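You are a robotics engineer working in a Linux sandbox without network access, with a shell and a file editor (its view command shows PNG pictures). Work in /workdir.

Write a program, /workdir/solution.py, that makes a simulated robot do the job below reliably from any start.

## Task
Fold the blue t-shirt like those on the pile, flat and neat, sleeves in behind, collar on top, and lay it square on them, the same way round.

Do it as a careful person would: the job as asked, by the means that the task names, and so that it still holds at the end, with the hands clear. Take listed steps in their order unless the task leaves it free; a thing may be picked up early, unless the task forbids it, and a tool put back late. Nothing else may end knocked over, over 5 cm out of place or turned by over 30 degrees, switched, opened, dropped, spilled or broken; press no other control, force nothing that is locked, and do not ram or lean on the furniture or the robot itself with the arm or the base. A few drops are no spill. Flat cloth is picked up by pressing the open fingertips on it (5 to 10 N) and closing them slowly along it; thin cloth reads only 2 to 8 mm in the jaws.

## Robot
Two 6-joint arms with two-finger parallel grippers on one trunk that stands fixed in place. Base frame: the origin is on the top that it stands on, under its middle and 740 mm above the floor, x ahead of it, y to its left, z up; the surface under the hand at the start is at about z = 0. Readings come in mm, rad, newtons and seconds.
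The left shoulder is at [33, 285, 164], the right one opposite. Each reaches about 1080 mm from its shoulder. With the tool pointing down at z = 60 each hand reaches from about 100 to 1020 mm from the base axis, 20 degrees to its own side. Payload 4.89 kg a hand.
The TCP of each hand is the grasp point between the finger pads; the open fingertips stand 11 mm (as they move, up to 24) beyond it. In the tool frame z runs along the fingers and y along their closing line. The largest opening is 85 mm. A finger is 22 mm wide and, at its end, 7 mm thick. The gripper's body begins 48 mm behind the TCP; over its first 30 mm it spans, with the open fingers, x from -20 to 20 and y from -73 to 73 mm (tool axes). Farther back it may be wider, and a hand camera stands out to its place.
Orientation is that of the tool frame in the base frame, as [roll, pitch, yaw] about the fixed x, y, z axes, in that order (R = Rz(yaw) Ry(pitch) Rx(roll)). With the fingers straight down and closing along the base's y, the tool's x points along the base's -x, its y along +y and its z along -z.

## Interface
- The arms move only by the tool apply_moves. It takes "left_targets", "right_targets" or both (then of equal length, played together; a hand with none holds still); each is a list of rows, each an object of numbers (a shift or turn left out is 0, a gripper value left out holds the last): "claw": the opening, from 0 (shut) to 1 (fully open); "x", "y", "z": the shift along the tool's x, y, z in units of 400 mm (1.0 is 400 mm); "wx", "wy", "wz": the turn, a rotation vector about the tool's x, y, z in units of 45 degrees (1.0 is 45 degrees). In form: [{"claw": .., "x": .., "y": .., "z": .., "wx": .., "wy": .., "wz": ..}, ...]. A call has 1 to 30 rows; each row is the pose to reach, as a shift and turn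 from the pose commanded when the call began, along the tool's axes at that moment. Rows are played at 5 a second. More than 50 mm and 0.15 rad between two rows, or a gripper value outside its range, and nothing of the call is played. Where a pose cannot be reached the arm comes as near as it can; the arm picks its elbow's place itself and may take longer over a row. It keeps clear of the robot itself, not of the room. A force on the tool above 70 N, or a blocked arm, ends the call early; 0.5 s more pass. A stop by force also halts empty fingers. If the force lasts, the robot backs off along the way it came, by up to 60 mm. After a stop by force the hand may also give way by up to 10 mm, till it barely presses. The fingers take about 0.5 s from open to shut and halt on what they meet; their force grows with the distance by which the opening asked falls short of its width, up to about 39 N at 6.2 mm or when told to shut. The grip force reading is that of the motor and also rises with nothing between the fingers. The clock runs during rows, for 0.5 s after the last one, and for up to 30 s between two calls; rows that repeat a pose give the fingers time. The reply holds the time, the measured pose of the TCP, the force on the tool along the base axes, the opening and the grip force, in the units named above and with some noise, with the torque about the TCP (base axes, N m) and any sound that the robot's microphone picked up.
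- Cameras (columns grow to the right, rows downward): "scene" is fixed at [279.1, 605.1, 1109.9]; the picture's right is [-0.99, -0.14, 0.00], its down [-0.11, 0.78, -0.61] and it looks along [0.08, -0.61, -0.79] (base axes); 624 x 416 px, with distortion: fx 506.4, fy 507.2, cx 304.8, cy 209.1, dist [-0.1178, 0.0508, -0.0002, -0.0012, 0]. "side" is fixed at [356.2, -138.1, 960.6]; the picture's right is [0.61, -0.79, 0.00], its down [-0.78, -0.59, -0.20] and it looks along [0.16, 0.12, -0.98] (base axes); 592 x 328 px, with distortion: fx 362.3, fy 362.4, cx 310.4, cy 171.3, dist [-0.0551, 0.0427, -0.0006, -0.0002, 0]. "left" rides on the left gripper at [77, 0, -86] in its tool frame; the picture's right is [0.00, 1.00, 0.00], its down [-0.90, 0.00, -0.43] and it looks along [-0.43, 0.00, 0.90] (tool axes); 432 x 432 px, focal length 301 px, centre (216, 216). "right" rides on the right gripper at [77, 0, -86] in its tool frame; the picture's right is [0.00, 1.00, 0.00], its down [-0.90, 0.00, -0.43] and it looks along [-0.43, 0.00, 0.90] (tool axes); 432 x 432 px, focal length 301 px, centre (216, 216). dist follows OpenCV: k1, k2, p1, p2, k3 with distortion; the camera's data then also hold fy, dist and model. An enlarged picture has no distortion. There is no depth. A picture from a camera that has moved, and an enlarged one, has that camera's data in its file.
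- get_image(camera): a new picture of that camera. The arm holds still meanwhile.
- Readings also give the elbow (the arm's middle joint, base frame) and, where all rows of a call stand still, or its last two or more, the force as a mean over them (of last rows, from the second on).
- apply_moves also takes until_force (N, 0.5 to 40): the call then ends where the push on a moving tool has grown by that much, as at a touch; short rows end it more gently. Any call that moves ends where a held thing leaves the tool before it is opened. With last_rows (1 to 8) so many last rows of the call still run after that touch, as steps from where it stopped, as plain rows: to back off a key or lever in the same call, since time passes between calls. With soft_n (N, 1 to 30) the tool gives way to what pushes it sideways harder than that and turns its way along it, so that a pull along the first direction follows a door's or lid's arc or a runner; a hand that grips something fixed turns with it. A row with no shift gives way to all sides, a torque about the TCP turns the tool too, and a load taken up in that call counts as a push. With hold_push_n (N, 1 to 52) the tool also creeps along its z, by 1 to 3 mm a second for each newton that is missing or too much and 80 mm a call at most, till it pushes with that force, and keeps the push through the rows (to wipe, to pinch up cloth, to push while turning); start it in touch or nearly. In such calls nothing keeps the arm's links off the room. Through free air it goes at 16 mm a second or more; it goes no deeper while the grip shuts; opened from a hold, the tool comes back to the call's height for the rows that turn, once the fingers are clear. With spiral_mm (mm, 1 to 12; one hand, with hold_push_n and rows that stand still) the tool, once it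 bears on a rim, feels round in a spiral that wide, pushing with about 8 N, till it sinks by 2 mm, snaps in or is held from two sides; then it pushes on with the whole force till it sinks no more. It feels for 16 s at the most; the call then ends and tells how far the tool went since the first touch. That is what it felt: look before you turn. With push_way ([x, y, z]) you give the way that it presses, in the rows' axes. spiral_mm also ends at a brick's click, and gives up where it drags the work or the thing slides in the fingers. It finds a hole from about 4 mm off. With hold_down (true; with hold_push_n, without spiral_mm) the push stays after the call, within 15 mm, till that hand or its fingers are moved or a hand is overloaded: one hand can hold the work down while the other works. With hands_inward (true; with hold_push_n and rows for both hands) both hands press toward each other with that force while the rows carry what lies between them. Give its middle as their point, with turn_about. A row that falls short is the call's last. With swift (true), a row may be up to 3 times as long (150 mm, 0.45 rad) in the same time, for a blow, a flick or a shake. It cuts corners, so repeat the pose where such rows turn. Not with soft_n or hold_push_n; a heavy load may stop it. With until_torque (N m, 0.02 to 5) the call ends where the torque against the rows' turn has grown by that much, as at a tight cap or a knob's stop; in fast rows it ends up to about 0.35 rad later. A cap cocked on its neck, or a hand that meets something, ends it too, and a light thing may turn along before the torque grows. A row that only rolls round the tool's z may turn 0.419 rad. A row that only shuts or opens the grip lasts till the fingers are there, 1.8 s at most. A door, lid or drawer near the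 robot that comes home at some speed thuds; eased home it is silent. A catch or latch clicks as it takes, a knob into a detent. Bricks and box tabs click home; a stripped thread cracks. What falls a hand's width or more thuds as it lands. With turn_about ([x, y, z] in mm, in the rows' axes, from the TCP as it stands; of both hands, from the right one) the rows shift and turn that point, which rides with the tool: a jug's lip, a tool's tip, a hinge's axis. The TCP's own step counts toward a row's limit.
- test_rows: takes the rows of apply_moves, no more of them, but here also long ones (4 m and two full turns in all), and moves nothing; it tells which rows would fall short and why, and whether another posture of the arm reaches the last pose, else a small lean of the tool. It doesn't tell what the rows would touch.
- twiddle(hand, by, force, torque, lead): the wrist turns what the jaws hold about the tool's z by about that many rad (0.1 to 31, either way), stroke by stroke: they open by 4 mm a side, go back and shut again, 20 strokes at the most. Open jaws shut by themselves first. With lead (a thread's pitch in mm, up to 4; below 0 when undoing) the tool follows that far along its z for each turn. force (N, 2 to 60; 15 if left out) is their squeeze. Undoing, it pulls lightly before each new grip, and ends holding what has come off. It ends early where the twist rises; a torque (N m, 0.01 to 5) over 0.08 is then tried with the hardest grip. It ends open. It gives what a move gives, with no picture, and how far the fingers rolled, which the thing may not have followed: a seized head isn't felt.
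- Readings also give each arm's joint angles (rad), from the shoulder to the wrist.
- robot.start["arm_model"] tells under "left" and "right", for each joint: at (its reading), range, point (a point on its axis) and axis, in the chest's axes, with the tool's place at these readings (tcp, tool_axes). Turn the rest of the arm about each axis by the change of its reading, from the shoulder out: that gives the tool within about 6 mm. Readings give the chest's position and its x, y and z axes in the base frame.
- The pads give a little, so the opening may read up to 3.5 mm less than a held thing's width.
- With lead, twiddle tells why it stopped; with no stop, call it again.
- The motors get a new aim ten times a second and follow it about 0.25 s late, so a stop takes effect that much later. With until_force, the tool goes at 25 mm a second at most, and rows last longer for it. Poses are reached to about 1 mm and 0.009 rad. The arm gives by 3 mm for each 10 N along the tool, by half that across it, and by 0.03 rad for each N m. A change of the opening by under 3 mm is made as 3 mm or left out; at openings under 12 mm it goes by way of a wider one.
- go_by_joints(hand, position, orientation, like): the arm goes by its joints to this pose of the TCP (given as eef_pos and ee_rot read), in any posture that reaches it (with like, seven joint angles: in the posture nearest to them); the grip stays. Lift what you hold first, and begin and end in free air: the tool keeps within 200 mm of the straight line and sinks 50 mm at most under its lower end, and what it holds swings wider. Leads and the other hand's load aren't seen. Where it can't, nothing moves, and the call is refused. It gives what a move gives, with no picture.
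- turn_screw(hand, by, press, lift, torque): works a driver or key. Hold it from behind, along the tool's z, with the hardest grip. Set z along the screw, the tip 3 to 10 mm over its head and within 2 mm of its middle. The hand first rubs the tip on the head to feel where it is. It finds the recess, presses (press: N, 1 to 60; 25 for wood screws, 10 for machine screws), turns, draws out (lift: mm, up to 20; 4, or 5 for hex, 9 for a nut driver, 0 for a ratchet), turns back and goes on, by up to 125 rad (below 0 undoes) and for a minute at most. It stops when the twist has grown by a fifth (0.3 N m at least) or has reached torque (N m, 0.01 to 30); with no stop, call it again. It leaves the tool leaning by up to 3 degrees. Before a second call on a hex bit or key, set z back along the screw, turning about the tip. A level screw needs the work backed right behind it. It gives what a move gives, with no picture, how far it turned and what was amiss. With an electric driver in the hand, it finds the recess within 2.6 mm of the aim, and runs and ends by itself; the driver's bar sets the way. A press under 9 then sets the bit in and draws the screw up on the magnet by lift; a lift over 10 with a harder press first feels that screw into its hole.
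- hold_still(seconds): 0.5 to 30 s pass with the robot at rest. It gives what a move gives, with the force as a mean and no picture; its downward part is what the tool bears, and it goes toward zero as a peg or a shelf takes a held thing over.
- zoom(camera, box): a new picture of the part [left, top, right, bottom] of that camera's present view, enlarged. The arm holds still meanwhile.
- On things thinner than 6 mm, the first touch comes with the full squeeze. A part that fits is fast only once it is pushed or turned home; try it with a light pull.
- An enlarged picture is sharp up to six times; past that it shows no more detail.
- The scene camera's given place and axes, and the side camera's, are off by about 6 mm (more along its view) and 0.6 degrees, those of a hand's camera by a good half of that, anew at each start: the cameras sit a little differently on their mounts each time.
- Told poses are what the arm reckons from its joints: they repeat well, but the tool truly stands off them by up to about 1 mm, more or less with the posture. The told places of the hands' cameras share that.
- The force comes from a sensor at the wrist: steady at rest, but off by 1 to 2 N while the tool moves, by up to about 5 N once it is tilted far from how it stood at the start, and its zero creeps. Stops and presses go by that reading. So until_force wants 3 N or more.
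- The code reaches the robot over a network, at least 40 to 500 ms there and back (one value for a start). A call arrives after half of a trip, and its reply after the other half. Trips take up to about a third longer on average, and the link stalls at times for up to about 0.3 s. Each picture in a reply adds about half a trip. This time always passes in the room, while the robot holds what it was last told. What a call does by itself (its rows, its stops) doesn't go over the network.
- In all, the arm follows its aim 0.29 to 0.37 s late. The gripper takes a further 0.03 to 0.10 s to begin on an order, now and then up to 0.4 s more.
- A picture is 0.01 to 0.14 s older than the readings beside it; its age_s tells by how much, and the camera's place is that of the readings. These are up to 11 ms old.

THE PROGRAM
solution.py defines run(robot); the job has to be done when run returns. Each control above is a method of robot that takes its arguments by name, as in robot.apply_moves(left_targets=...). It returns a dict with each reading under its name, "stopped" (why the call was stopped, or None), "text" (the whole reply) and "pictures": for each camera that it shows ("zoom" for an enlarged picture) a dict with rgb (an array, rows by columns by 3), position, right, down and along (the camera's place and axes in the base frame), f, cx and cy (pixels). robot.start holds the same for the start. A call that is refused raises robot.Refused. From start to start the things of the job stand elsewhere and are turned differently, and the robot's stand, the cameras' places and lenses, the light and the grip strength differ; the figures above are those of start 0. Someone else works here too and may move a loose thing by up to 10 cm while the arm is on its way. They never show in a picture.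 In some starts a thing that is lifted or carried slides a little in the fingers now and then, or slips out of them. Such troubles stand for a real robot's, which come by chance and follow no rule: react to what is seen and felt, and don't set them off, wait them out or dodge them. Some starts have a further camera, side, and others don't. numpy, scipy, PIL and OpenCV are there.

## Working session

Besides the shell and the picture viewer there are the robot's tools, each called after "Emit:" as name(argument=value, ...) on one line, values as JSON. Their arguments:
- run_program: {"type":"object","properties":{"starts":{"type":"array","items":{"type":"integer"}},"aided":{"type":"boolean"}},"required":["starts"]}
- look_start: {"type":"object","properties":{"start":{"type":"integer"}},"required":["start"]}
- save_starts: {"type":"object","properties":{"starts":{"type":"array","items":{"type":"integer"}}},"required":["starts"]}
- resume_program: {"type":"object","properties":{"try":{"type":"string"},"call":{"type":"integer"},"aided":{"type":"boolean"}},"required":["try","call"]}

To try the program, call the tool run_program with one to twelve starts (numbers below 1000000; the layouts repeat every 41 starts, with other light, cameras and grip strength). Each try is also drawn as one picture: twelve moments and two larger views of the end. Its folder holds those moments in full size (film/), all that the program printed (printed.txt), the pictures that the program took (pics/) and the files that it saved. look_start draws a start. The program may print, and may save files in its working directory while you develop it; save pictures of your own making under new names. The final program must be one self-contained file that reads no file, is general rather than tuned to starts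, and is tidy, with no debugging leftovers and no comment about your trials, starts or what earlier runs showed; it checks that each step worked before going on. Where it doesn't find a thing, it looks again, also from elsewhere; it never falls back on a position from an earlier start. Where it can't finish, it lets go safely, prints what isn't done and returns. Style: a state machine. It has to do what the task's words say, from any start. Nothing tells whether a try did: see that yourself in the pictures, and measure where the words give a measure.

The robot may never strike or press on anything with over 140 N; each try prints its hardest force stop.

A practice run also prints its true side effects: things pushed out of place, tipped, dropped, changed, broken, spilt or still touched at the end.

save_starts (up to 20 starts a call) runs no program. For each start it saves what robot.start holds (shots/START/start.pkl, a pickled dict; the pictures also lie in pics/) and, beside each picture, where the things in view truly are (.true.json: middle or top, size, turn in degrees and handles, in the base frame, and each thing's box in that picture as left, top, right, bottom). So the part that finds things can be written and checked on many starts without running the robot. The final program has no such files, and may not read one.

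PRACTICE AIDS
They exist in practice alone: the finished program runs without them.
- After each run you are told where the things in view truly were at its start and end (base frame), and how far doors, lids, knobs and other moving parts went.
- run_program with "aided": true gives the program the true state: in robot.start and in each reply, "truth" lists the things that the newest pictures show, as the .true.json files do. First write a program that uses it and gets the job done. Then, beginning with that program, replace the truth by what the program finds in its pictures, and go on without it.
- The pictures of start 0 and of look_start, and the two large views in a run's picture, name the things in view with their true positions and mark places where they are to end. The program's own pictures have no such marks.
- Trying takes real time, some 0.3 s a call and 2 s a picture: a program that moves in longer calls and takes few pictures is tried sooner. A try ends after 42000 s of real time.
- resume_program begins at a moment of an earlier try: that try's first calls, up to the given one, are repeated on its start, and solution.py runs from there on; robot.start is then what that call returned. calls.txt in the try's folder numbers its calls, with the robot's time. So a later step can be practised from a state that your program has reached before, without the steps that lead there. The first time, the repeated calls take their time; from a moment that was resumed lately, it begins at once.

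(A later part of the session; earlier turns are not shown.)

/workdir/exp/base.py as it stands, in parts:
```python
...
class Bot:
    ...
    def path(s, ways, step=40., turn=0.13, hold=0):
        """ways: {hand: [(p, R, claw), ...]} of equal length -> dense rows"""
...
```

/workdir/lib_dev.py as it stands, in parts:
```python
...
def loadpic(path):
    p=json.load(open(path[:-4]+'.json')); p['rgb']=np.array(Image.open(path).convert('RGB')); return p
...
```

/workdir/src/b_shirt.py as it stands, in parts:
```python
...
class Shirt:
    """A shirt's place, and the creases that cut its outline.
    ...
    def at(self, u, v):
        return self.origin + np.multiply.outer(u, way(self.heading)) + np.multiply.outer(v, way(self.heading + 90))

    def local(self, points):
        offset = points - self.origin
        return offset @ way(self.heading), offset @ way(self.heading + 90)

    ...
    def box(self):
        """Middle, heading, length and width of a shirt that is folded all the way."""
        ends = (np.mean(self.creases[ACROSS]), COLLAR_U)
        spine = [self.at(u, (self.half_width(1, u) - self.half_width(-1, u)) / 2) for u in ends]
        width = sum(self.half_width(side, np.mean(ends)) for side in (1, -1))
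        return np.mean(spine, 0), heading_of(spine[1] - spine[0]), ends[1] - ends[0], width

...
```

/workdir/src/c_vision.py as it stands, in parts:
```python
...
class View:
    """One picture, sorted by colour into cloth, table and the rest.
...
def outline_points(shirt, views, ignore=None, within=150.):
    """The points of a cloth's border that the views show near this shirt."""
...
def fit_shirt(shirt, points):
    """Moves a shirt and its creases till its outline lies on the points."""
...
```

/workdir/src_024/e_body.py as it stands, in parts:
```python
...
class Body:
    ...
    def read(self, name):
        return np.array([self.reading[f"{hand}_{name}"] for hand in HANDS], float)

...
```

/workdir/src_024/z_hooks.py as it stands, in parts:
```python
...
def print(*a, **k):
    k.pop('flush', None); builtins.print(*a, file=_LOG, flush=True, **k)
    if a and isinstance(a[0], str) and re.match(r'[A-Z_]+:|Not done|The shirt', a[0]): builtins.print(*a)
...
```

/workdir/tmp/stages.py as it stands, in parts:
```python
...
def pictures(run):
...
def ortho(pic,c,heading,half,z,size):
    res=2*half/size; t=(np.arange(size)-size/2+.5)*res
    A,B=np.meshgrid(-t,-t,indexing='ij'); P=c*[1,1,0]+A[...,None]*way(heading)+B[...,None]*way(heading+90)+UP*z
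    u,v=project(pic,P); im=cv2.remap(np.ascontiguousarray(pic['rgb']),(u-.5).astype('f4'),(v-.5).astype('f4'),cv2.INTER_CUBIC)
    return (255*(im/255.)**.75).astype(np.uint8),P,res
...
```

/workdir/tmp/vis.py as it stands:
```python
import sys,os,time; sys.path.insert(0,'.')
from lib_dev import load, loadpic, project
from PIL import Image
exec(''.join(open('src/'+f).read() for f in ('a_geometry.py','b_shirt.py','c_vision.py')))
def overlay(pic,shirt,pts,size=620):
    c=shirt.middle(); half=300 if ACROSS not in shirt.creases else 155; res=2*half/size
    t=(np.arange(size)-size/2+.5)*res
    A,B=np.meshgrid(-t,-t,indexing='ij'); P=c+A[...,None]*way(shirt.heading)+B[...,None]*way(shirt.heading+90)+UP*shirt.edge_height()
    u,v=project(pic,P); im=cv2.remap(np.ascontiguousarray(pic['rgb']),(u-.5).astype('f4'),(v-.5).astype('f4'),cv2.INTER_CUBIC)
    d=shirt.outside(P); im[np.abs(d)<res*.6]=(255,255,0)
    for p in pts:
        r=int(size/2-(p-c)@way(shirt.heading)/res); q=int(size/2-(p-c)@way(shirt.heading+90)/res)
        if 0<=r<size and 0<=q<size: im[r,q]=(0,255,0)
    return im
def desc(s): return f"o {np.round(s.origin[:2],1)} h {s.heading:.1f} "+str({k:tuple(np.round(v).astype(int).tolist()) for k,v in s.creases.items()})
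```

View /workdir/tmp/m1.png

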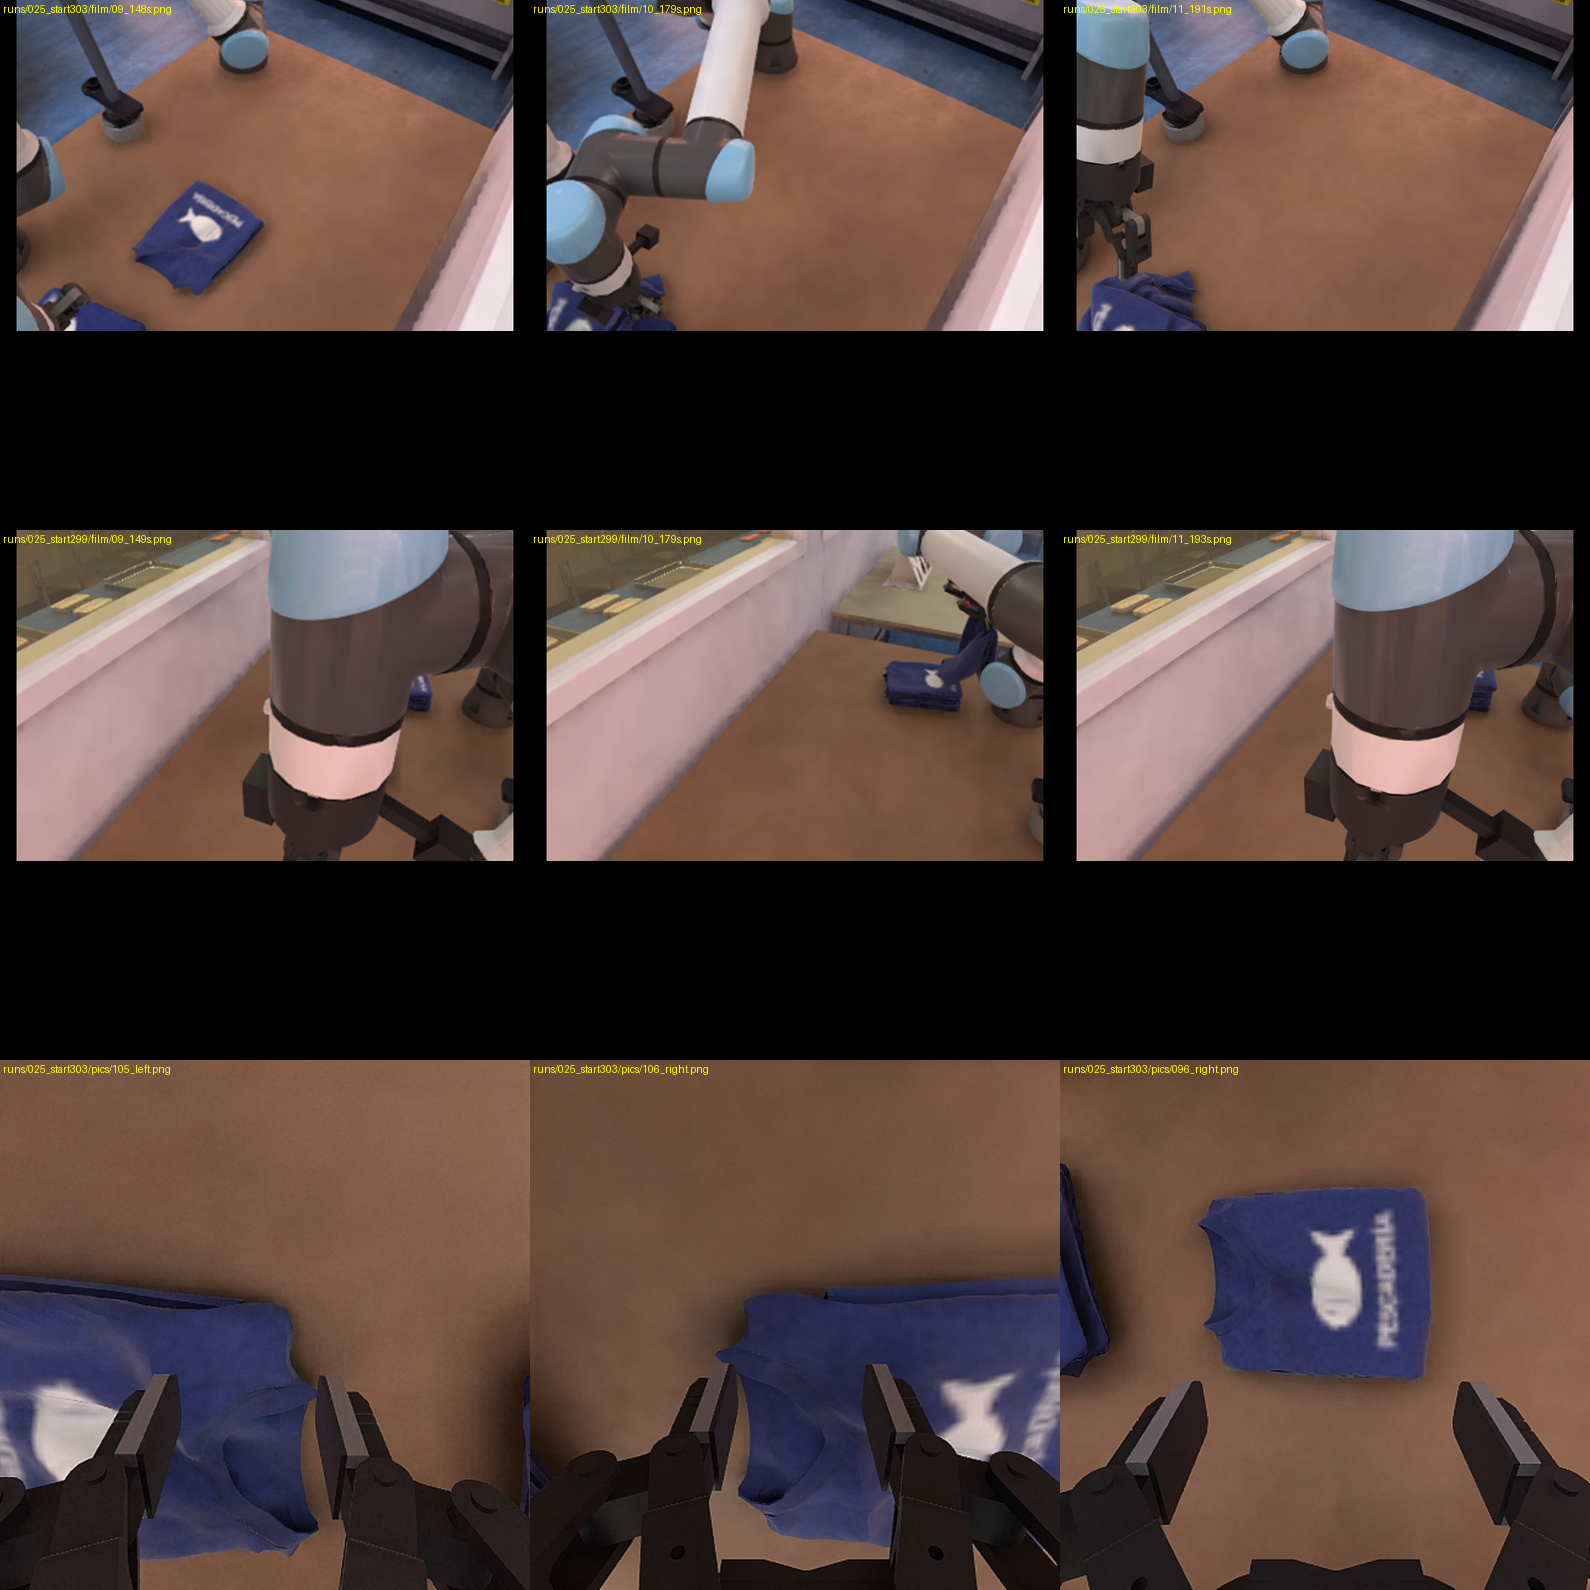

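```bash
cd /workdir && cat src/a_geometry.py src/b_shirt.py src/c_vision.py
```

```text
"""Folds the blue t-shirt like those on the pile and lays it square on them.

Lengths are in mm, angles in degrees. A hand's pose is (x, y, z, roll, pitch, heading): the place
of its closed fingertips, and its turn from pointing down. The heading is the fingers' closing
line, and a positive pitch leans the hand's body that way. A stance is the poses of both hands,
a path is a row of stances.
"""
import copy
import itertools
import math
import re
from dataclasses import dataclass, replace
from enum import Enum, auto

import cv2
import numpy as np
from scipy.linalg import block_diag
from scipy.ndimage import map_coordinates
from scipy.optimize import least_squares
from scipy.spatial.transform import Rotation

HANDS = ("left", "right")
UP = np.array([0., 0., 1.])
TOOL_DOWN = np.array([[0., 1., 0.], [1., 0., 0.], [0., 0., -1.]])
FULL_OPENING = 85.
FINGER_REACH = 24.
FINGER_THICKNESS = 7.
CAMERA_FROM_TIPS = np.array([77., 0., -110.])
CAMERA_TILT = 25.5
VIEW_HEADINGS = (90., 0., -90., 180.)


class Setback(Exception):
    """A step did not go as planned."""


class DeadEnd(Setback):
    """A step cannot be done at all."""


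# ---------------------------------------------------------------- geometry

def way(heading):
    """The level unit vector of a heading."""
    angle = np.radians(heading)
    return np.stack([np.cos(angle), np.sin(angle), 0 * angle], -1)


def heading_of(vector):
    return math.degrees(math.atan2(vector[1], vector[0]))


def wrap(angle):
    return (angle + 180) % 360 - 180


def dot(a, b):
    return (a * b).sum(-1)


def length(vector):
    return np.sqrt(dot(vector, vector))


def unit(vector):
    return vector / length(vector)[..., None]


def turned(vector, angle):
    """The vector turned about the upright axis."""
    return vector[..., :1] * way(angle) + vector[..., 1:2] * way(angle + 90) + vector[..., 2:] * UP


def sample(keys, ticks):
    """Values between the keys, at fractional indices."""
    index = np.minimum(ticks.astype(int), len(keys) - 2)
    share = (ticks - index).reshape((-1,) + (1,) * (keys.ndim - 1))
    return keys[index] * (1 - share) + keys[index + 1] * share


def tool_axes(angles):
    turn = Rotation.from_euler("xyz", np.reshape(angles, (-1, 3)), degrees=True).as_matrix()
    return (turn @ TOOL_DOWN).reshape(np.shape(angles) + (3,))


def tool_frames(poses):
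    """The TCP and the tool's axes at these poses."""
    axes = tool_axes(poses[..., 3:])
    return poses[..., :3] - FINGER_REACH * axes[..., 2], axes


def spread(poses, senses, opening):
    """The poses in which the jaws stand open, with the inner fingertips at the given places.

    A sense is +1 where the heading points from the inner finger to the outer one, else -1.
    """
    axes = tool_axes(poses[..., 3:])
    drawn_back = FINGER_REACH - np.interp(opening, [0, 20, 40, 60, 85], [24, 23.7, 22, 18.5, 11])
    result = poses.copy()
    result[..., :3] += np.reshape(senses, (-1, 1)) * axes[..., 1] * opening / 2 + axes[..., 2] * drawn_back
    return result


def jaw_lean(opening, drop):
    """The lean that sets the outer fingertip lower than the inner one by drop."""
    return math.degrees(math.asin(min(drop / (opening + FINGER_THICKNESS), 0.24)))


def open_jaws(grips, senses, opening, drop):
    """The poses from which the jaws shut into these grips, the outer fingertips lower by drop."""
    leaning = grips.copy()
    leaning[:, 4] += senses * (jaw_lean(opening, drop) - jaw_lean(0, drop))
    return spread(leaning, senses, opening)


def raised(poses, height):
    return poses + np.array([0, 0, height, 0, 0, 0])


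def link_gaps(links_a, radii_a, links_b, radii_b):
    """Gaps between each capsule of one set and each of another; a set is (..., links, 2, 3)."""
    a0, b0 = links_a[..., :, None, 0, :], links_b[..., None, :, 0, :]
    da, db, apart = links_a[..., :, None, 1, :] - a0, links_b[..., None, :, 1, :] - b0, a0 - b0
    aa, bb, ab, ar, br = dot(da, da), dot(db, db), dot(da, db), dot(da, apart), dot(db, apart)
    s = np.clip((ab * br - ar * bb) / np.maximum(aa * bb - ab * ab, 1e-6), 0, 1)
    t = np.clip((ab * s + br) / bb, 0, 1)
    s = np.clip((ab * t - ar) / aa, 0, 1)
    gaps = length(apart + da * s[..., None] - db * t[..., None]) - np.reshape(radii_a, (-1, 1)) - radii_b
    return gaps.reshape(gaps.shape[:-2] + (-1,))


# ---------------------------------------------------------------- the shirt's shape

# Half the outline of the flat shirt: u runs from the hem to the collar, v to the side.
PATTERN = np.array([(0, 0), (0, 166), (264, 166), (247, 205), (337, 261), (349, 252), (385, 193), (406, 153),
                    (425, 104), (440, 67), (452, 54), (440, 33), (435, 0)], float)
OUTLINE = np.vstack([PATTERN, PATTERN[::-1] * (1, -1)])
COLLAR_U = PATTERN[:, 0].max()
SHOULDER_U = 425.
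PRINT_U = 304.
ACROSS = 0
USUAL_CREASES = {1: (95., 95.), -1: (95., 95.), ACROSS: (226., 226.)}


def pattern_field(border=300):
    """Signed distances to the flat outline on a 1 mm grid, and the grid's origin."""
    origin = OUTLINE.min(0) - border
    inside = np.zeros((OUTLINE.max(0) + border - origin).astype(int), np.uint8)
    cv2.fillPoly(inside, [(OUTLINE - origin)[:, ::-1].astype(np.int32)], 1)
    field = [cv2.distanceTransform(mask, cv2.DIST_L2, cv2.DIST_MASK_PRECISE) for mask in (1 - inside, inside)]
    return cv2.GaussianBlur(field[0] - field[1] + inside, (0, 0), 1.), origin


PATTERN_FIELD, PATTERN_ORIGIN = pattern_field()


@dataclass(frozen=True)
class Shirt:
    """A shirt's place, and the creases that cut its outline.

    Creases 1 and -1 are the side folds, as half widths at the hem and at the shoulder. Crease
    ACROSS is the fold below the chest, as its u on side -1 and on side 1. hem is the u of the
    hem, which draws in as the cloth is folded.
    """
    origin: np.ndarray
    heading: float
    creases: dict
    top: float = 0.
    hem: float = 0.

    def at(self, u, v):
        return self.origin + np.multiply.outer(u, way(self.heading)) + np.multiply.outer(v, way(self.heading + 90))

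    def local(self, points):
        offset = points - self.origin
        return offset @ way(self.heading), offset @ way(self.heading + 90)

    def moved(self, change, pivot):
        """The shirt shifted by x and y and turned about the pivot."""
        x, y, turn = change
        return replace(self, origin=pivot + turned(self.origin - pivot, turn) + (x, y, 0), heading=self.heading + turn)

    def half_width(self, side, u):
        hem, shoulder = self.creases[side]
        return hem + (shoulder - hem) * u / SHOULDER_U

    def outside(self, points):
        """How far the points lie outside the outline; below 0 inside."""
        u, v = self.local(points)
        distance = map_coordinates(PATTERN_FIELD, [u - PATTERN_ORIGIN[0], v - PATTERN_ORIGIN[1]],
                                   order=1, mode="nearest", output=float)
        distance = np.maximum(distance, self.hem - u)
        for side in (1, -1):
            if side in self.creases:
                distance = np.maximum(distance, side * v - self.half_width(side, u))
        if ACROSS in self.creases:
            low, high = self.creases[ACROSS]
            distance = np.maximum(distance, (low + high) / 2 + (high - low) * v / (2 * USUAL_CREASES[1][0]) - u)
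        return distance

    def middle(self):
        return self.at((np.mean(self.creases.get(ACROSS, 0.)) + COLLAR_U) / 2, 0)

    def box(self):
        """Middle, heading, length and width of a shirt that is folded all the way."""
        ends = (np.mean(self.creases[ACROSS]), COLLAR_U)
        spine = [self.at(u, (self.half_width(1, u) - self.half_width(-1, u)) / 2) for u in ends]
        width = sum(self.half_width(side, np.mean(ends)) for side in (1, -1))
        return np.mean(spine, 0), heading_of(spine[1] - spine[0]), ends[1] - ends[0], width

    def edge_height(self):
        return self.top - 10 if self.top else 2. + 3 * len(self.creases)


def shirt_folded(*creases, top=0.):
    return Shirt(np.zeros(3), 0., {crease: USUAL_CREASES[crease] for crease in creases}, top, 4. * len(creases))


PACKET = (1, -1, ACROSS)
STAGES = ((), (1,), (-1,), (1, -1), PACKET)


# ---------------------------------------------------------------- seeing

def grown(mask, pixels):
    size = 2 * pixels + 1
    return cv2.dilate(mask.astype(np.uint8), cv2.getStructuringElement(cv2.MORPH_ELLIPSE, (size, size))) > 0


def opened(mask, pixels):
    return grown(~grown(~mask, pixels), pixels)


def cast(position, rays, height):
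    return position + rays * (height - position[2]) / rays[:, 2:]


class View:
    """One picture, sorted by colour into cloth, table and the rest.

    mount is how far the camera sits off its told place: a shift and a turn, in its own axes.
    """

    def __init__(self, picture, mount=np.zeros(6)):
        rgb = cv2.GaussianBlur(picture["rgb"].astype(np.float32), (0, 0), 0.8) + 4
        red, green, blue = np.log(rgb).transpose(2, 0, 1)
        tint = green - (red + blue) / 2
        self.blueness = blue - red
        self.brightness = rgb.mean(-1)
        self.cloth = opened((self.blueness > 0.15) & (tint < -0.12), 1)
        self.table = (self.blueness < -0.38) & (np.abs(tint) < 0.12)
        bluish = self.blueness > -0.08
        self.border = grown(bluish, 1) & grown(~bluish, 1) & grown(self.cloth, 3) & grown(self.table, 3)

        rows, columns = self.cloth.shape
        pixels = np.stack(np.meshgrid(np.arange(columns), np.arange(rows)), -1).astype(np.float32) + 0.5
        lens = np.array([[picture["f"], 0, picture["cx"]], [0, picture.get("fy", picture["f"]), picture["cy"]], [0, 0, 1]])
        distortion = np.array(picture.get("dist", np.zeros(5)), float)
        slopes = cv2.undistortPoints(pixels.reshape(-1, 1, 2), lens, distortion).reshape(rows, columns, 2)
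        self.sights = np.dstack([slopes, np.ones((rows, columns))])
        self.focal_length = picture["f"]
        self.told = np.array(picture["position"], float), np.array([picture[axis] for axis in ("right", "down", "along")], float)
        self.position, self.axes = self.camera(mount)

    def camera(self, mount):
        position, axes = self.told
        return position + mount[:3] @ axes, Rotation.from_rotvec(-mount[3:], degrees=True).as_matrix() @ axes

    def past_fingers(self):
        """This view of a hand's camera, without the part that its fingers may fill and without dark things."""
        view = copy.copy(self)
        clear = self.sights[..., 1] < 0.08
        view.cloth = self.cloth & clear
        view.table = opened(self.table & clear & (self.brightness > 0.5 * np.percentile(self.brightness, 80)), 3)
        return view

    def ground(self, mask, height=0.):
        """The points at this height that the masked pixels show."""
        rays = self.sights[mask] @ self.axes
        return cast(self.position, rays[rays[:, 2] < -0.25], height)

    def prints(self):
        """Masks of the white figures that are printed on cloth, the largest first."""
        if not self.cloth.any():
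            return []
        white = (self.brightness > 1.7 * np.median(self.brightness[self.cloth])) & (np.abs(self.blueness + 0.1) < 0.27)
        count, labels, stats, _ = cv2.connectedComponentsWithStats(white.astype(np.uint8))
        found = []
        for label in sorted(range(1, count), key=lambda k: -stats[k, cv2.CC_STAT_AREA])[:25]:
            mask = labels == label
            slant = -self.sights[mask].mean(0) @ self.axes[:, 2]
            area = mask.sum() * (self.position[2] / self.focal_length) ** 2 / max(slant, 0.25) ** 3
            if 1200 < area < 9000 and self.cloth[grown(mask, 4) & ~grown(mask, 2)].mean() > 0.65:
                found.append(mask)
        return found


class Chart:
    """What several views show of the table, on a coarse grid."""
    CELL = 8.
    X = np.arange(-500., 1150., CELL)
    Y = np.arange(-950., 950., CELL)

    def __init__(self, views, height=0., ignore=None):
        self.points = np.stack(np.meshgrid(self.X, self.Y, [0.], indexing="ij"), -1)[:, :, 0]
        self.cloth = np.zeros(self.points.shape[:2], np.float32)
        self.printed = self.cloth.copy()
        for view in views:
            white = np.logical_or.reduce(view.prints() + [np.zeros_like(view.cloth)])
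            total, cloth, table, printed = (self.count(view.ground(mask, height)) for mask in
                                            (np.ones_like(white), view.cloth | white, view.table, white))
            self.cloth += (cloth - table) / np.maximum(total, 1)
            self.printed += printed / np.maximum(total, 1)
        self.cloth, self.printed = np.clip(self.cloth, -1, 1), np.clip(self.printed, 0, 1)
        if ignore is not None:
            hidden = ignore.outside(self.points) < 35
            self.cloth[hidden], self.printed[hidden] = np.minimum(self.cloth[hidden], 0), 0

    def count(self, points):
        bins = [np.append(axis, axis[-1] + self.CELL) - self.CELL / 2 for axis in (self.X, self.Y)]
        return np.histogram2d(points[:, 0], points[:, 1], bins)[0]

    def search(self, shape, headings=range(0, 360, 5)):
        """The score of the best place for this shape, and the shirt at that place."""
        ticks = np.arange(-40, 41) * self.CELL
        patch = np.stack(np.meshgrid(ticks, ticks, [0.], indexing="ij"), -1)[:, :, 0]
        best = None
        for heading in headings:
            shirt = replace(shape, heading=heading)
            shirt = replace(shirt, origin=shirt.origin - shirt.middle())
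            scores = self.correlate(self.cloth - 0.15, shirt.outside(patch) < 0)
            if ACROSS in shape.creases:
                scores += 5 * self.correlate(self.printed, length(patch - shirt.at(PRINT_U, 0)) < 45)
            cell = np.unravel_index(scores.argmax(), scores.shape)
            if best is None or scores[cell] > best[0]:
                best = scores[cell], replace(shirt, origin=shirt.origin + self.points[cell])
        return best

    def shows(self, shirt):
        """Whether most of this shirt is seen where it is thought to be, with its print if that is on top."""
        inside = shirt.outside(self.points) < 0
        return np.maximum(self.cloth[inside], 0).mean() > 0.6 and (not shirt.top or self.shows_print(shirt))

    def shows_print(self, shirt):
        return self.printed[shirt.outside(self.points) < 0].sum() > 12

    def bare_stretch(self, point, direction):
        """How far bare table reaches from the point in that direction."""
        steps = np.arange(0., 100., self.CELL / 2)
        cells = (point + np.outer(steps, direction) - self.points[0, 0])[:, :2] / self.CELL
        return steps[np.argmax(map_coordinates(self.cloth, cells.T, order=1) > -0.3)]

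    def differs_from(self, other, near):
        """The area near these points where one chart has cloth and the other bare table, well clear of its borders."""
        within = length(self.points[:, :, None, :2] - near[:, :2]).min(-1) < 150
        clashes = [~grown(sign * other.cloth < 0.5, 2) & (sign * self.cloth < -0.5) for sign in (1, -1)]
        return (np.logical_or(*clashes) & within).sum() * self.CELL ** 2

    @staticmethod
    def correlate(chart, kernel):
        return cv2.filter2D(chart.astype(np.float32), -1, kernel.astype(np.float32), borderType=cv2.BORDER_CONSTANT)


def outline_points(shirt, views, ignore=None, within=150.):
    """The points of a cloth's border that the views show near this shirt."""
    points = np.vstack([view.ground(view.border, shirt.edge_height()) for view in views])
    distance = shirt.outside(points)
    keep = distance < within
    if ignore is not None:
        other = ignore.outside(points)
        keep &= (other > 60) | (other > distance + 10)
    return points[keep]


def fit_shirt(shirt, points):
    """Moves a shirt and its creases till its outline lies on the points."""
    names = list(shirt.creases)
    middle = shirt.middle()

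    def moved(change):
        creases = {name: tuple(shirt.creases[name] + change[4 + 2 * k:6 + 2 * k]) for k, name in enumerate(names)}
        return replace(shirt.moved(change[:3], middle), hem=shirt.hem + change[3], creases=creases)

    leeway = np.array([30., 30., 4., 6.] + [6., 6.] * len(names))
    change = np.zeros(len(leeway))
    for scale in (14., 5.):
        change = least_squares(lambda c: np.append(moved(c).outside(points), 3 * c / leeway), change,
                               loss="cauchy", f_scale=scale, x_scale=leeway, max_nfev=30).x
    return moved(change)


def fit_mounts(shirt, views):
    """How the hands' cameras sit, from their views (hand, view) of the flat shirt; None if these disagree."""
    height, middle = shirt.edge_height(), shirt.middle()
    sights = []
    for _, view in views:
        border = view.sights[view.border]
        sights.append(border[np.abs(shirt.outside(cast(view.position, border @ view.axes, height))) < 35][::3])

    def misfits(change):
        placed = shirt.moved(change[12:], middle)
        cameras = [view.camera(change[6 * k:6 * k + 6]) for k, view in views]
        return [placed.outside(cast(position, border @ axes, height)) for (position, axes), border in zip(cameras, sights)]

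    leeway = np.array([4., 4., 4., 0.4, 0.4, 0.4] * 2 + [30., 30., 4.])
    change = np.zeros(len(leeway))
    for scale in (10., 2.):
        change = least_squares(lambda c: np.concatenate(misfits(c) + [2 * c / leeway]), change,
                               loss="soft_l1", f_scale=scale, x_scale=leeway, max_nfev=30).x
    if all(len(misfit) > 60 and np.median(np.abs(misfit)) < 2 for misfit in misfits(change)):
        return change[:12].reshape(2, 6)
    return None


def find_wall(views):
    """The table's edge that a wall stands behind, as its normal and distance; None if there is none."""
    points = []
    for view in views:
        across, down = np.abs(view.sights[..., 0]), view.sights[..., 1]
        clear = (down < 0.55) & ((down < 0.08) | (across < 0.26))
        pale = ~view.table & (np.abs(view.blueness + 0.08) < 0.27) & clear
        pale = grown(opened(pale, 4), 3)
        points.append(view.ground(view.table & grown(~view.table, 1) & pale & clear))
    points = np.vstack(points)
    best = 40, None
    for heading in np.arange(-100., 100., 0.5):
        counts, steps = np.histogram(points @ way(heading), np.arange(350., 1300., 4.))
        counts = np.convolve(counts, np.ones(3), "same")
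        if counts.max() > best[0]:
            best = counts.max(), (way(heading), steps[counts.argmax()] + 2)
    return best[1]


def print_height(views, near):
    """The height of the print near this point, from where the views' lines of sight cross."""
    normal, target = np.zeros((3, 3)), np.zeros(3)
    for view in views:
        masks = [mask for mask in view.prints() if length(view.ground(mask, near[2]).mean(0) - near) < 90]
        if not masks:
            return None
        ray = unit(view.ground(masks[0], near[2]).mean(0) - view.position)
        across = np.eye(3) - np.outer(ray, ray)
        normal, target = normal + across, target + across @ view.position
    return np.linalg.solve(normal, target)[2]
```

```bash
cd /workdir && cat tmp/stages.py; grep -n -B3 -A3 "0: (" runs/024_start207/dev.log | cut -c1-250 | tail -30; diff src_024/f_job.py src/f_job.py
```

```text
"""stages.py run_glob...: top views of the inspections and the end, one row a try"""
import sys,glob,re,json,os
ARGS=sys.argv[1:]
exec(open('tmp/vis.py').read())
def pictures(run):
    files=[f for f in sorted(glob.glob(run+'/pics/*.png')) if '/000_' not in f]
    txt=open(run+('/dev.log' if os.path.exists(run+'/dev.log') else '/printed.txt')).read().splitlines()
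    out=[];k=0;state=None;last=None
    for l in txt:
        if l.startswith('== '): state=l[3:]
        if re.match(r'\s+\[\d+\] look',l):
            if k<len(files): out.append([state,files[k],None]); k+=1
        m=re.match(r'\s+(shirt|pile) o \[(.*?)\] h (\S+) (\{.*?\})',l)
        if m and out:
            top=float(l.split('top ')[1]) if 'top ' in l else 0.
            out[-1][2]=Shirt(np.append(np.array(m[2].split(),float),0),float(m[3]),eval(m[4]),top)
    return out
def ortho(pic,c,heading,half,z,size):
    res=2*half/size; t=(np.arange(size)-size/2+.5)*res
    A,B=np.meshgrid(-t,-t,indexing='ij'); P=c*[1,1,0]+A[...,None]*way(heading)+B[...,None]*way(heading+90)+UP*z
    u,v=project(pic,P); im=cv2.remap(np.ascontiguousarray(pic['rgb']),(u-.5).astype('f4'),(v-.5).astype('f4'),cv2.INTER_CUBIC)
    return (255*(im/255.)**.75).astype(np.uint8),P,res
if __name__=='__main__':
    rows=[];S=440
    for run in sorted(r for a in ARGS for r in glob.glob('runs/'+a)):
        L=pictures(run); tiles=[]
        pile=[s for st,f,s in L if s is not None and s.top][-1]
        for st,f,s in L:
            if st=='inspect' and s is not None and s.creases:
                im,P,res=ortho(loadpic(f),s.middle(),s.heading,150 if ACROSS in s.creases else 260,s.edge_height(),S)
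            elif st=='verify':
                s=pile; im,P,res=ortho(loadpic(f),s.middle(),s.heading,150,78,S)
            else: continue
            im[(np.abs(s.outside(P))<res*.5)&((np.indices((S,S)).sum(0)//4)%2==0)]=(255,255,0)
            cv2.putText(im,run[5:]+' '+f.split('/')[-1][:3],(4,14),0,.45,(255,255,255),1); tiles.append(im)
        tiles=tiles[-4:]; rows.append(np.hstack(tiles+[np.zeros((S,S,3),np.uint8)]*(4-len(tiles))))
    Image.fromarray(np.vstack(rows)).save('tmp/m1.png')
6-  [4] look scene w=3
7-  [5] look side w=3
8:   pile o [ -18.6 -338.1] h -20.0 {1: (95, 95), -1: (95, 95), 0: (226, 226)} box [ 300. -454.] -20.0 226x190 top 60.0
9-   shirt o [ 427.2 -244.6] h 100.0 {}
10-== calibrate
11-  [6] t=6.8 w=6 n=6  L[415  44 349  25   0  90] R[ 329 -480  330    0    0   90] err [-0.6  1.4  1.1][-0.6  0.4  0.1] open [85.1 85.1] Fz [0.6 0.2]
--
22-  [15] look right w=17
23-  [16] t=25.3 w=18 n=6  L[330 480 330   0   0  90] R[ 300 -520  267   25    0    0] err [-0.3 -0.2  0. ][ 0.   0.3 -0.2] open [85.1 85.1] Fz [-0.9  0.6]
24-  [17] look right w=19
25:   pile o [ -15.1 -325.1] h -23.0 {1: (76, 93), -1: (80, 95), 0: (228, 224)} box [ 296.5 -458.6] -22.9 226x182 top 57.1
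26-      TRUTH {'corners': [[590, -221, 2], [617, 135, 3], [119, 51, 3], [261, -276, 2]], 'top_z': 8, 'neck': [353, 180, 2]}
27-      TRUTH [296.0, -460.0, 52.0] -114.0
28-      TRUTH [302.0, -456.0, 31.0] -112.0
--
112-  [65] t=137.3 w=1003 n=13  L[427 128 260  -1   4   5] R[ 433 -167  229   11   -4   95] err [-2.  -1.4  0.4][ 0.4 -0.  -0.4] open [84.9 85.1] Fz [ 0.3 -0.4]
113-  [66] t=140.8 w=1005 n=13  L[331 481 331   0   0  90] R[492 -89 248  25   0  90] err [0.6 0.5 0.5][-0.  -0.1 -0. ] open [84.9 85.1] Fz [-0.3 -0.5]
114-  [67] look right w=1006
115:   shirt o [366.4 240.9] h -79.7 {1: (103, 93), -1: (92, 98), 0: (231, 233)} box [426.4 -95.7] -80.8 220x192 top 0.0
116-   misfit [-2.9 -2.  -0.1  2.4  4.5]
117-      TRUTH {'corners': [[533, -173, 2], [503, 23, 25], [316, -5, 8], [344, -203, 3]], 'top_z': 36, 'neck': [444, -187, 12]}
118-== stack
--
137-      TEXT ['left_mean force: [-1.87, -1.13, 4.6]', 'right_mean force: [0.01, 0.16, 3.23]']
138-  [85] t=185.3 w=1577 n=2  L[ 404 -418   88   -3   -5  -23] R[ 345 -565   89    0    0  158] err [-1.1  0.6 -3. ][-0.6  0.  -1.5] open [59.6 60.5] Fz [-1.1 -1. ]
139-  [86] t=186.5 w=1580 n=2  L[ 405 -419  161   -4   -8  -22] R[ 345 -565  162    0    0  158] err [ 0.2 -0.3  0.8][-0.4  0.2  0.9] open [59.6 60.5] Fz [-1.7 -0.6]
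140:   pile o [ -15.7 -327.6] h -22.7 {1: (71, 94), -1: (81, 96), 0: (226, 227)} box [ 296.6 -460.2] -22.1 225x182 top 57.1
141-== verify
142-  [87] t=192.1 w=1583 n=22  L[329 480 328   0   0  90] R[ 297 -391  287   25    0  180] err [-0.6  0.  -1.9][ 0.1 -0.3 -0.2] open [85.1 85.1] Fz [-0.2 -1.3]
143-  [88] look right w=1584
8c8,10
< SIDE_GRIPS = ((326., 224., 24.), (22., 136., 2.))     # u, v, and how far short of its mirror image it is laid
---
> SIDE_GRIPS_U = np.array([326., 22.])
> SIDE_GRIPS_V = np.array([224., 136.])
> SIDE_FOLD_TAKES = np.array([22., -3.])
10c12
< CROSS_FOLD_TAKES = 20.
---
> CROSS_FOLD_TAKES = 29.
12c14
< GRIP_FROM_CREASE = 17.
---
> GRIP_FROM_CREASE = 15.5
15c17
< OVERSHOOT = [25.]
---
> OVERSHOOT = 25.
86,88c88,90
<     half_width = pile.box()[3] / 2 + 1
<     grips = np.array([shirt.at(u, side * (v - deeper)) for u, v, _ in SIDE_GRIPS])
<     ends = np.array([shirt.at(u, side * (2 * half_width - (v - deeper) + short)) for u, v, short in SIDE_GRIPS])
---
>     grip_v = SIDE_GRIPS_V - deeper
>     grips = shirt.at(SIDE_GRIPS_U, side * grip_v)
>     ends = shirt.at(SIDE_GRIPS_U, side * (pile.box()[3] - grip_v + SIDE_FOLD_TAKES))
119c121
<     foot = pile_middle - size / 2 * goal_ahead
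---
>     foot = pile_middle - (size / 2 - 3) * goal_ahead
122c124
<     stops = np.array([lift[-1], lift[-1] * (1, 1, 0) + high, pile_middle + high, foot - OVERSHOOT[0] * goal_ahead + high])
---
>     stops = np.array([lift[-1], lift[-1] * (1, 1, 0) + high, pile_middle + high, foot - OVERSHOOT * goal_ahead + high])
126c128
<     lay = (foot + goal_ahead * ((hang + OVERSHOOT[0]) * (0.25 * (1 - np.cos(quarter)) + 0.75 * np.sin(quarter)) - OVERSHOOT[0])
---
>     lay = (foot + goal_ahead * ((hang + OVERSHOOT) * (0.25 * (1 - np.cos(quarter)) + 0.75 * np.sin(quarter)) - OVERSHOOT)
221,222c223
<                 self.travel(stance)
<                 views.append((k, self.body.look(HANDS[k])))
---
>                 views.append((k, self.look_from(stance, k)))
236,239c237,238
<         views = []
<         for goal in (self.planner.bend(aside[None], np.array([30., 30., 15., 2., 2., 2.])).path[0], stance):
<             self.travel(goal)
<             views.append(self.body.look(HANDS[k]))
---
>         aside = self.planner.bend(aside[None], np.array([30., 30., 15., 2., 2., 2.])).path[0]
>         views = [self.look_from(goal, k) for goal in (aside, stance)]
263,265d261
<         if ACROSS in self.shirt.creases:
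<             self.undone = "the folded shirt is not on the pile"
<             return State.STACK
267c263,268
<         return State.FOLD_ACROSS if len(self.shirt.creases) == 2 else State.FOLD_SIDE
---
>         if ACROSS not in self.shirt.creases:
>             return State.FOLD_ACROSS if len(self.shirt.creases) == 2 else State.FOLD_SIDE
>         if np.percentile(np.abs(self.shirt.outside(self.edges)), 90) > 6 and not chart.shows_print(self.shirt):
>             raise DeadEnd("the shirt is crumpled")
>         self.undone = "the folded shirt is not on the pile"
>         return State.STACK
275c276
<             if pull and self.pile.outside(drawn.corners()).min() < 15:
---
>             if pull and self.pile.outside(drawn.at(*OUTLINE.T)).min() < 15:
277c278
<             handlings.append(side_fold(self.shirt, side, self.pile, self.deeper(), pull))
---
>             handlings.append(side_fold(self.shirt, side, self.pile, self.deeper() + self.turned_in(side), pull))
304c305
<         """Checks that nothing reaches beyond the pile's outline, and that the print lies where the pile's did."""
---
>         """Checks that nothing reaches beyond the pile's edges, and that the print lies where the pile's did."""
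308,309c309,312
<         stack = replace(self.pile, top=self.pile.top + 18)
<         misfit = stack.outside(outline_points(stack, [view]))
---
>         stack = replace(self.pile, top=self.pile.top + 28)
>         middle, heading, size, _ = stack.box()
>         halves = size / 2, (stack.half_width(1, SHOULDER_U) + stack.half_width(-1, SHOULDER_U)) / 2
>         misfit = (np.abs(turned(outline_points(stack, [view]) - middle, -heading)[:, :2]) - halves).max(1)
311c314
<         square = len(misfit) > 100 and np.percentile(misfit, 98) < 25 and any(length(off[:2]) < 30 for off in prints)
---
>         square = len(misfit) > 100 and np.percentile(misfit, 99) < 22 and any(length(off[:2]) < 30 for off in prints)
344,345c347
<     def look_down(self, point, height):
<         stance, k = self.planner.viewpoint(point, height, self.body.stance())
---
>     def look_from(self, stance, k):
346a349
>         self.body.wait(0.5)
347a351,359
> 
>     def look_down(self, point, height):
>         return self.look_from(*self.planner.viewpoint(point, height, self.body.stance()))
> 
>     def turned_in(self, side):
>         """How far the cuff and the hem of this side lie inside the flat outline, if they clearly do."""
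>         probes = self.shirt.at(SIDE_GRIPS_U, side * (SIDE_GRIPS_V + 15))
>         bare = np.array([self.chart.bare_stretch(probe, way(self.shirt.heading - 90 * side)) for probe in probes])
>         return np.where(bare > 0, bare + 15, 0.)
```

```bash
cd /workdir && export OMP_NUM_THREADS=1 && cat > tmp/hem.py <<'EOF'
import sys
A=sys.argv[1:]
__name__='x'
exec(open('tmp/stages.py').read())
rows=[]
for run in sorted(r for a in A for r in glob.glob('runs/'+a)):
    f=run+('/dev.log' if os.path.exists(run+'/dev.log') else '/printed.txt')
    txt=open(f).read().splitlines()
    for k,l in enumerate(txt):
        m=re.match(r'\s+shirt o \[(.*?)\] h (\S+) (\{.*?\})',l)
        if m and ' box ' in l and k+2<len(txt) and 'TRUTH {' in txt[k+2]:
            s=Shirt(np.append(np.array(m[1].split(),float),0),float(m[2]),eval(m[3]),0.)
            t=eval(txt[k+2].split('TRUTH ')[1]); c=np.array(t['corners'],float); u,v=s.local(c)
            L=[(ff,ss) for st,ff,ss in pictures(run) if st=='inspect' and ss is not None and len(ss.creases)==3]
            view=View(loadpic(L[0][0])); 
            s2=fit_shirt(s,outline_points(s,[view],within=25.))
            eu,ev=s2.local(outline_points(s2,[view],within=25.)); gv=s2.box()[3]/2-16
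            out=[]
            for side in (-1,1):
                i=[i for i in range(4) if v[i]*side>0]; 
                if not i: continue
                i=max(i,key=lambda i:u[i]); fold=s.creases[0][(side+1)//2]
                e=eu[(np.abs(ev-side*gv)<15)&(np.abs(eu-425)<45)]; edge=np.percentile(e,80)
                out.append(f"side {side:2d} idx {i} hem u {u[i]:.0f} z {c[i,2]:.0f} fold {fold} T {2*fold-u[i]:.0f} edge {edge:.0f} short {edge-u[i]:.0f}")
                rows.append((side,u[i],fold,s.creases[0][1-(side+1)//2],edge))
            print(run[5:].ljust(14),' | '.join(out)); break
R=np.array(rows); np.save('tmp/hem.npy',R)
X=np.c_[R[:,2]-226,R[:,3]-226,np.ones(len(R))]; w=np.linalg.lstsq(X,R[:,1],rcond=None)[0]; print(w,np.std(X@w-R[:,1]),np.std(R[:,1]),np.std(2*R[:,2]-R[:,1]),np.mean(2*R[:,2]-R[:,1]))
EOF
python3 tmp/hem.py '022_*' '023_*' '024_*'
```

```text
022_start206   side -1 idx 3 hem u 438 z 3 fold 234 T 30 edge 438 short 0 | side  1 idx 0 hem u 439 z 2 fold 231 T 23 edge 439 short -0
022_start211   side -1 idx 2 hem u 441 z 2 fold 235 T 29 edge 440 short -1 | side  1 idx 3 hem u 432 z 2 fold 226 T 20 edge 436 short 4
022_start212   side -1 idx 3 hem u 420 z 2 fold 226 T 32 edge 439 short 20 | side  1 idx 0 hem u 428 z 21 fold 220 T 12 edge 435 short 7
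022_start215   side -1 idx 2 hem u 438 z 4 fold 233 T 28 edge 438 short 0 | side  1 idx 3 hem u 439 z 2 fold 233 T 27 edge 439 short -0
022_start216   side -1 idx 3 hem u 431 z 12 fold 232 T 33 edge 434 short 3 | side  1 idx 0 hem u 428 z 13 fold 225 T 22 edge 437 short 8
022_start220   side -1 idx 3 hem u 430 z 20 fold 227 T 24 edge 440 short 10 | side  1 idx 0 hem u 432 z 9 fold 228 T 24 edge 437 short 5
022_start224   side -1 idx 3 hem u 437 z 11 fold 244 T 51 edge 441 short 4 | side  1 idx 0 hem u 438 z 2 fold 227 T 16 edge 437 short -1
022_start228   side -1 idx 3 hem u 428 z 10 fold 234 T 40 edge 436 short 7 | side  1 idx 0 hem u 432 z 1 fold 230 T 28 edge 434 short 2
022_start233   side -1 idx 3 hem u 438 z 2 fold 234 T 30 edge 437 short -1 | side  1 idx 0 hem u 433 z 2 fold 230 T 27 edge 438 short 5
022_start238   side -1 idx 3 hem u 433 z 5 fold 231 T 29 edge 437 short 4 | side  1 idx 0 hem u 438 z 2 fold 235 T 32 edge 438 short 0
022_start244   side -1 idx 3 hem u 431 z 16 fold 227 T 23 edge 438 short 6 | side  1 idx 0 hem u 430 z 2 fold 229 T 28 edge 438 short 8
023_start207   side -1 idx 3 hem u 419 z 2 fold 225 T 31 edge 438 short 19 | side  1 idx 0 hem u 437 z 14 fold 235 T 33 edge 437 short -0
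023_start209   side -1 idx 2 hem u 426 z 2 fold 223 T 20 edge 437 short 11 | side  1 idx 3 hem u 437 z 2 fold 231 T 25 edge 434 short -3
023_start212   side -1 idx 3 hem u 425 z 6 fold 223 T 21 edge 438 short 14 | side  1 idx 0 hem u 442 z 1 fold 232 T 22 edge 436 short -7
023_start224   side -1 idx 3 hem u 431 z 16 fold 231 T 31 edge 436 short 5 | side  1 idx 0 hem u 435 z 2 fold 233 T 31 edge 437 short 1
023_start227   side -1 idx 2 hem u 425 z 2 fold 227 T 29 edge 435 short 10 | side  1 idx 3 hem u 435 z 12 fold 228 T 21 edge 433 short -2
023_start228   side -1 idx 3 hem u 433 z 4 fold 238 T 43 edge 446 short 12 | side  1 idx 0 hem u 433 z 12 fold 231 T 29 edge 437 short 4
023_start229   side -1 idx 3 hem u 441 z 3 fold 239 T 37 edge 439 short -2 | side  1 idx 0 hem u 436 z 2 fold 228 T 20 edge 436 short 0
023_start230   side -1 idx 3 hem u 421 z 3 fold 225 T 29 edge 443 short 22 | side  1 idx 0 hem u 425 z 20 fold 222 T 19 edge 435 short 10
023_start232   side -1 idx 3 hem u 429 z 2 fold 233 T 37 edge 439 short 10 | side  1 idx 0 hem u 431 z 2 fold 231 T 31 edge 437 short 5
023_start233   side -1 idx 3 hem u 427 z 12 fold 234 T 41 edge 434 short 8 | side  1 idx 0 hem u 426 z 13 fold 223 T 20 edge 439 short 12
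023_start237   side -1 idx 3 hem u 434 z 3 fold 231 T 28 edge 436 short 2 | side  1 idx 0 hem u 429 z 12 fold 225 T 21 edge 437 short 8
023_start240   side -1 idx 2 hem u 430 z 8 fold 235 T 40 edge 442 short 12 | side  1 idx 3 hem u 429 z 15 fold 232 T 35 edge 437 short 7
024_start0     side -1 idx 2 hem u 433 z 16 fold 226 T 19 edge 436 short 3 | side  1 idx 3 hem u 431 z 13 fold 233 T 35 edge 438 short 7
024_start207   side -1 idx 3 hem u 433 z 3 fold 231 T 29 edge 438 short 5 | side  1 idx 0 hem u 437 z 2 fold 233 T 29 edge 437 short -0
024_start212   side -1 idx 3 hem u 440 z 2 fold 240 T 40 edge 439 short -0 | side  1 idx 0 hem u 434 z 12 fold 229 T 24 edge 438 short 4
024_start216   side -1 idx 3 hem u 430 z 28 fold 231 T 32 edge 435 short 5 | side  1 idx 0 hem u 428 z 13 fold 227 T 26 edge 439 short 11
024_start224   side -1 idx 2 hem u 432 z 11 fold 232 T 32 edge 438 short 7 | side  1 idx 3 hem u 439 z 2 fold 235 T 31 edge 438 short -1
024_start227   side -1 idx 2 hem u 437 z 7 fold 233 T 29 edge 437 short 0 | side  1 idx 3 hem u 442 z 2 fold 237 T 32 edge 441 short -2
024_start23    side -1 idx 3 hem u 428 z 9 fold 233 T 38 edge 440 short 12 | side  1 idx 0 hem u 434 z 19 fold 232 T 30 edge 436 short 2
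024_start230   side -1 idx 3 hem u 433 z 4 fold 234 T 35 edge 438 short 5 | side  1 idx 0 hem u 434 z 13 fold 231 T 28 edge 436 short 2
024_start235   side -1 idx 2 hem u 424 z 2 fold 230 T 36 edge 436 short 12 | side  1 idx 3 hem u 428 z 2 fold 228 T 28 edge 436 short 8
024_start237   side -1 idx 3 hem u 439 z 19 fold 231 T 23 edge 437 short -2 | side  1 idx 0 hem u 431 z 18 fold 227 T 23 edge 436 short 5
024_start35    side -1 idx 2 hem u 420 z 5 fold 222 T 24 edge 437 short 17 | side  1 idx 3 hem u 447 z 13 fold 244 T 41 edge 427 short -19
[8.40697551e-01 1.41576171e-01 4.27822961e+02] 4.172156906690445 5.750840096204436 7.075533501384266 28.92143938351627
```

```bash
cd /workdir && export OMP_NUM_THREADS=1 && grep -h "shirt o .* box" runs/025_*/dev.log | cut -c1-150; cat > tmp/closeups.py <<'EOF'
import sys
A=sys.argv[1:]
__name__='x'
exec(open('tmp/stages.py').read())
tiles=[];S=260
for run in sorted(r for a in A for r in glob.glob('runs/'+a)):
    L=pictures(run); s=[s for st,f,s in L if st=='inspect' and s is not None and len(s.creases)==3][0]
    fs=[f for st,f,_ in L if st=='stack'][1:3]; pair={}
    for f in fs:
        p=loadpic(f); side=np.sign(s.local(np.array(p['position'],float))[1])
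        im,P,res=ortho(p,s.at(400,side*85),s.heading,65,8,S); im=np.ascontiguousarray(im)
        g=im.astype('f4'); im=np.clip(g+1.2*(g-cv2.GaussianBlur(g,(0,0),5)),0,255).astype('u1')
        for u in range(380,441,10): cv2.line(im,(0,int(S/2-(u-400)/res)),(14 if u==400 else 7,int(S/2-(u-400)/res)),(255,255,0),1)
        cv2.putText(im,run[14:],(4,14),0,.45,(255,255,255),1); pair[side]=im
    tiles.append(np.hstack([pair.get(1,np.zeros((S,S,3),'u1')),pair.get(-1,np.zeros((S,S,3),'u1'))]))
while len(tiles)%3: tiles.append(np.zeros_like(tiles[0]))
Image.fromarray(np.vstack([np.hstack(tiles[i:i+3]) for i in range(0,len(tiles),3)])).save('tmp/m1.png')
EOF
python3 tmp/closeups.py '025_*'
```

```text
   shirt o [324.  238.4] h -75.9 {1: (106, 96), -1: (98, 86), 0: (230, 226)} box [412.  -90.1] -75.7 224x186 top 0.0
   shirt o [439.9 235.7] h -95.9 {1: (98, 93), -1: (101, 92), 0: (226, 219)} box [405.3 -99.7] -95.6 230x189 top 0.0
   shirt o [334.4 218.5] h -82.3 {1: (123, 96), -1: (88, 88), 0: (220, 229)} box [ 386.2 -115.9] -84.2 227x190 top 0.0
   shirt o [329.2 231.2] h -77.2 {1: (114, 92), -1: (86, 94), 0: (216, 225)} box [406.2 -96.2] -79.2 231x189 top 0.0
   shirt o [438.  228.7] h -99.7 {1: (81, 93), -1: (107, 90), 0: (230, 220)} box [ 379.5 -104.6] -97.8 227x183 top 0.0
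   shirt o [339.9 209.7] h -86.9 {1: (140, 99), -1: (82, 79), 0: (215, 225)} box [ 371.9 -125.1] -89.5 232x187 top 0.0
   shirt o [338.7 196.1] h -75.7 {1: (113, 99), -1: (96, 86), 0: (228, 230)} box [ 429.2 -132.3] -76.0 223x190 top 0.0
   shirt o [382.  226.9] h -82.3 {1: (114, 90), -1: (82, 94), 0: (220, 232)} box [ 429.  -108.7] -84.8 226x187 top 0.0
   shirt o [309.6 229.6] h -76.2 {1: (104, 88), -1: (93, 98), 0: (226, 232)} box [ 387.8 -101.7] -77.6 223x189 top 0.0
   shirt o [415.8 209. ] h -89.4 {1: (121, 89), -1: (86, 95), 0: (225, 239)} box [ 420.3 -132.9] -92.2 220x189 top 0.0
   shirt o [116.5 186.3] h -32.4 {1: (93, 97), -1: (104, 92), 0: (228, 223)} box [402.9   5.5] -31.3 227x190 top 0.0
   shirt o [421.3 208.4] h -86.1 {1: (134, 89), -1: (72, 96), 0: (219, 232)} box [ 447.9 -129.3] -90.7 226x189 top 0.0
```

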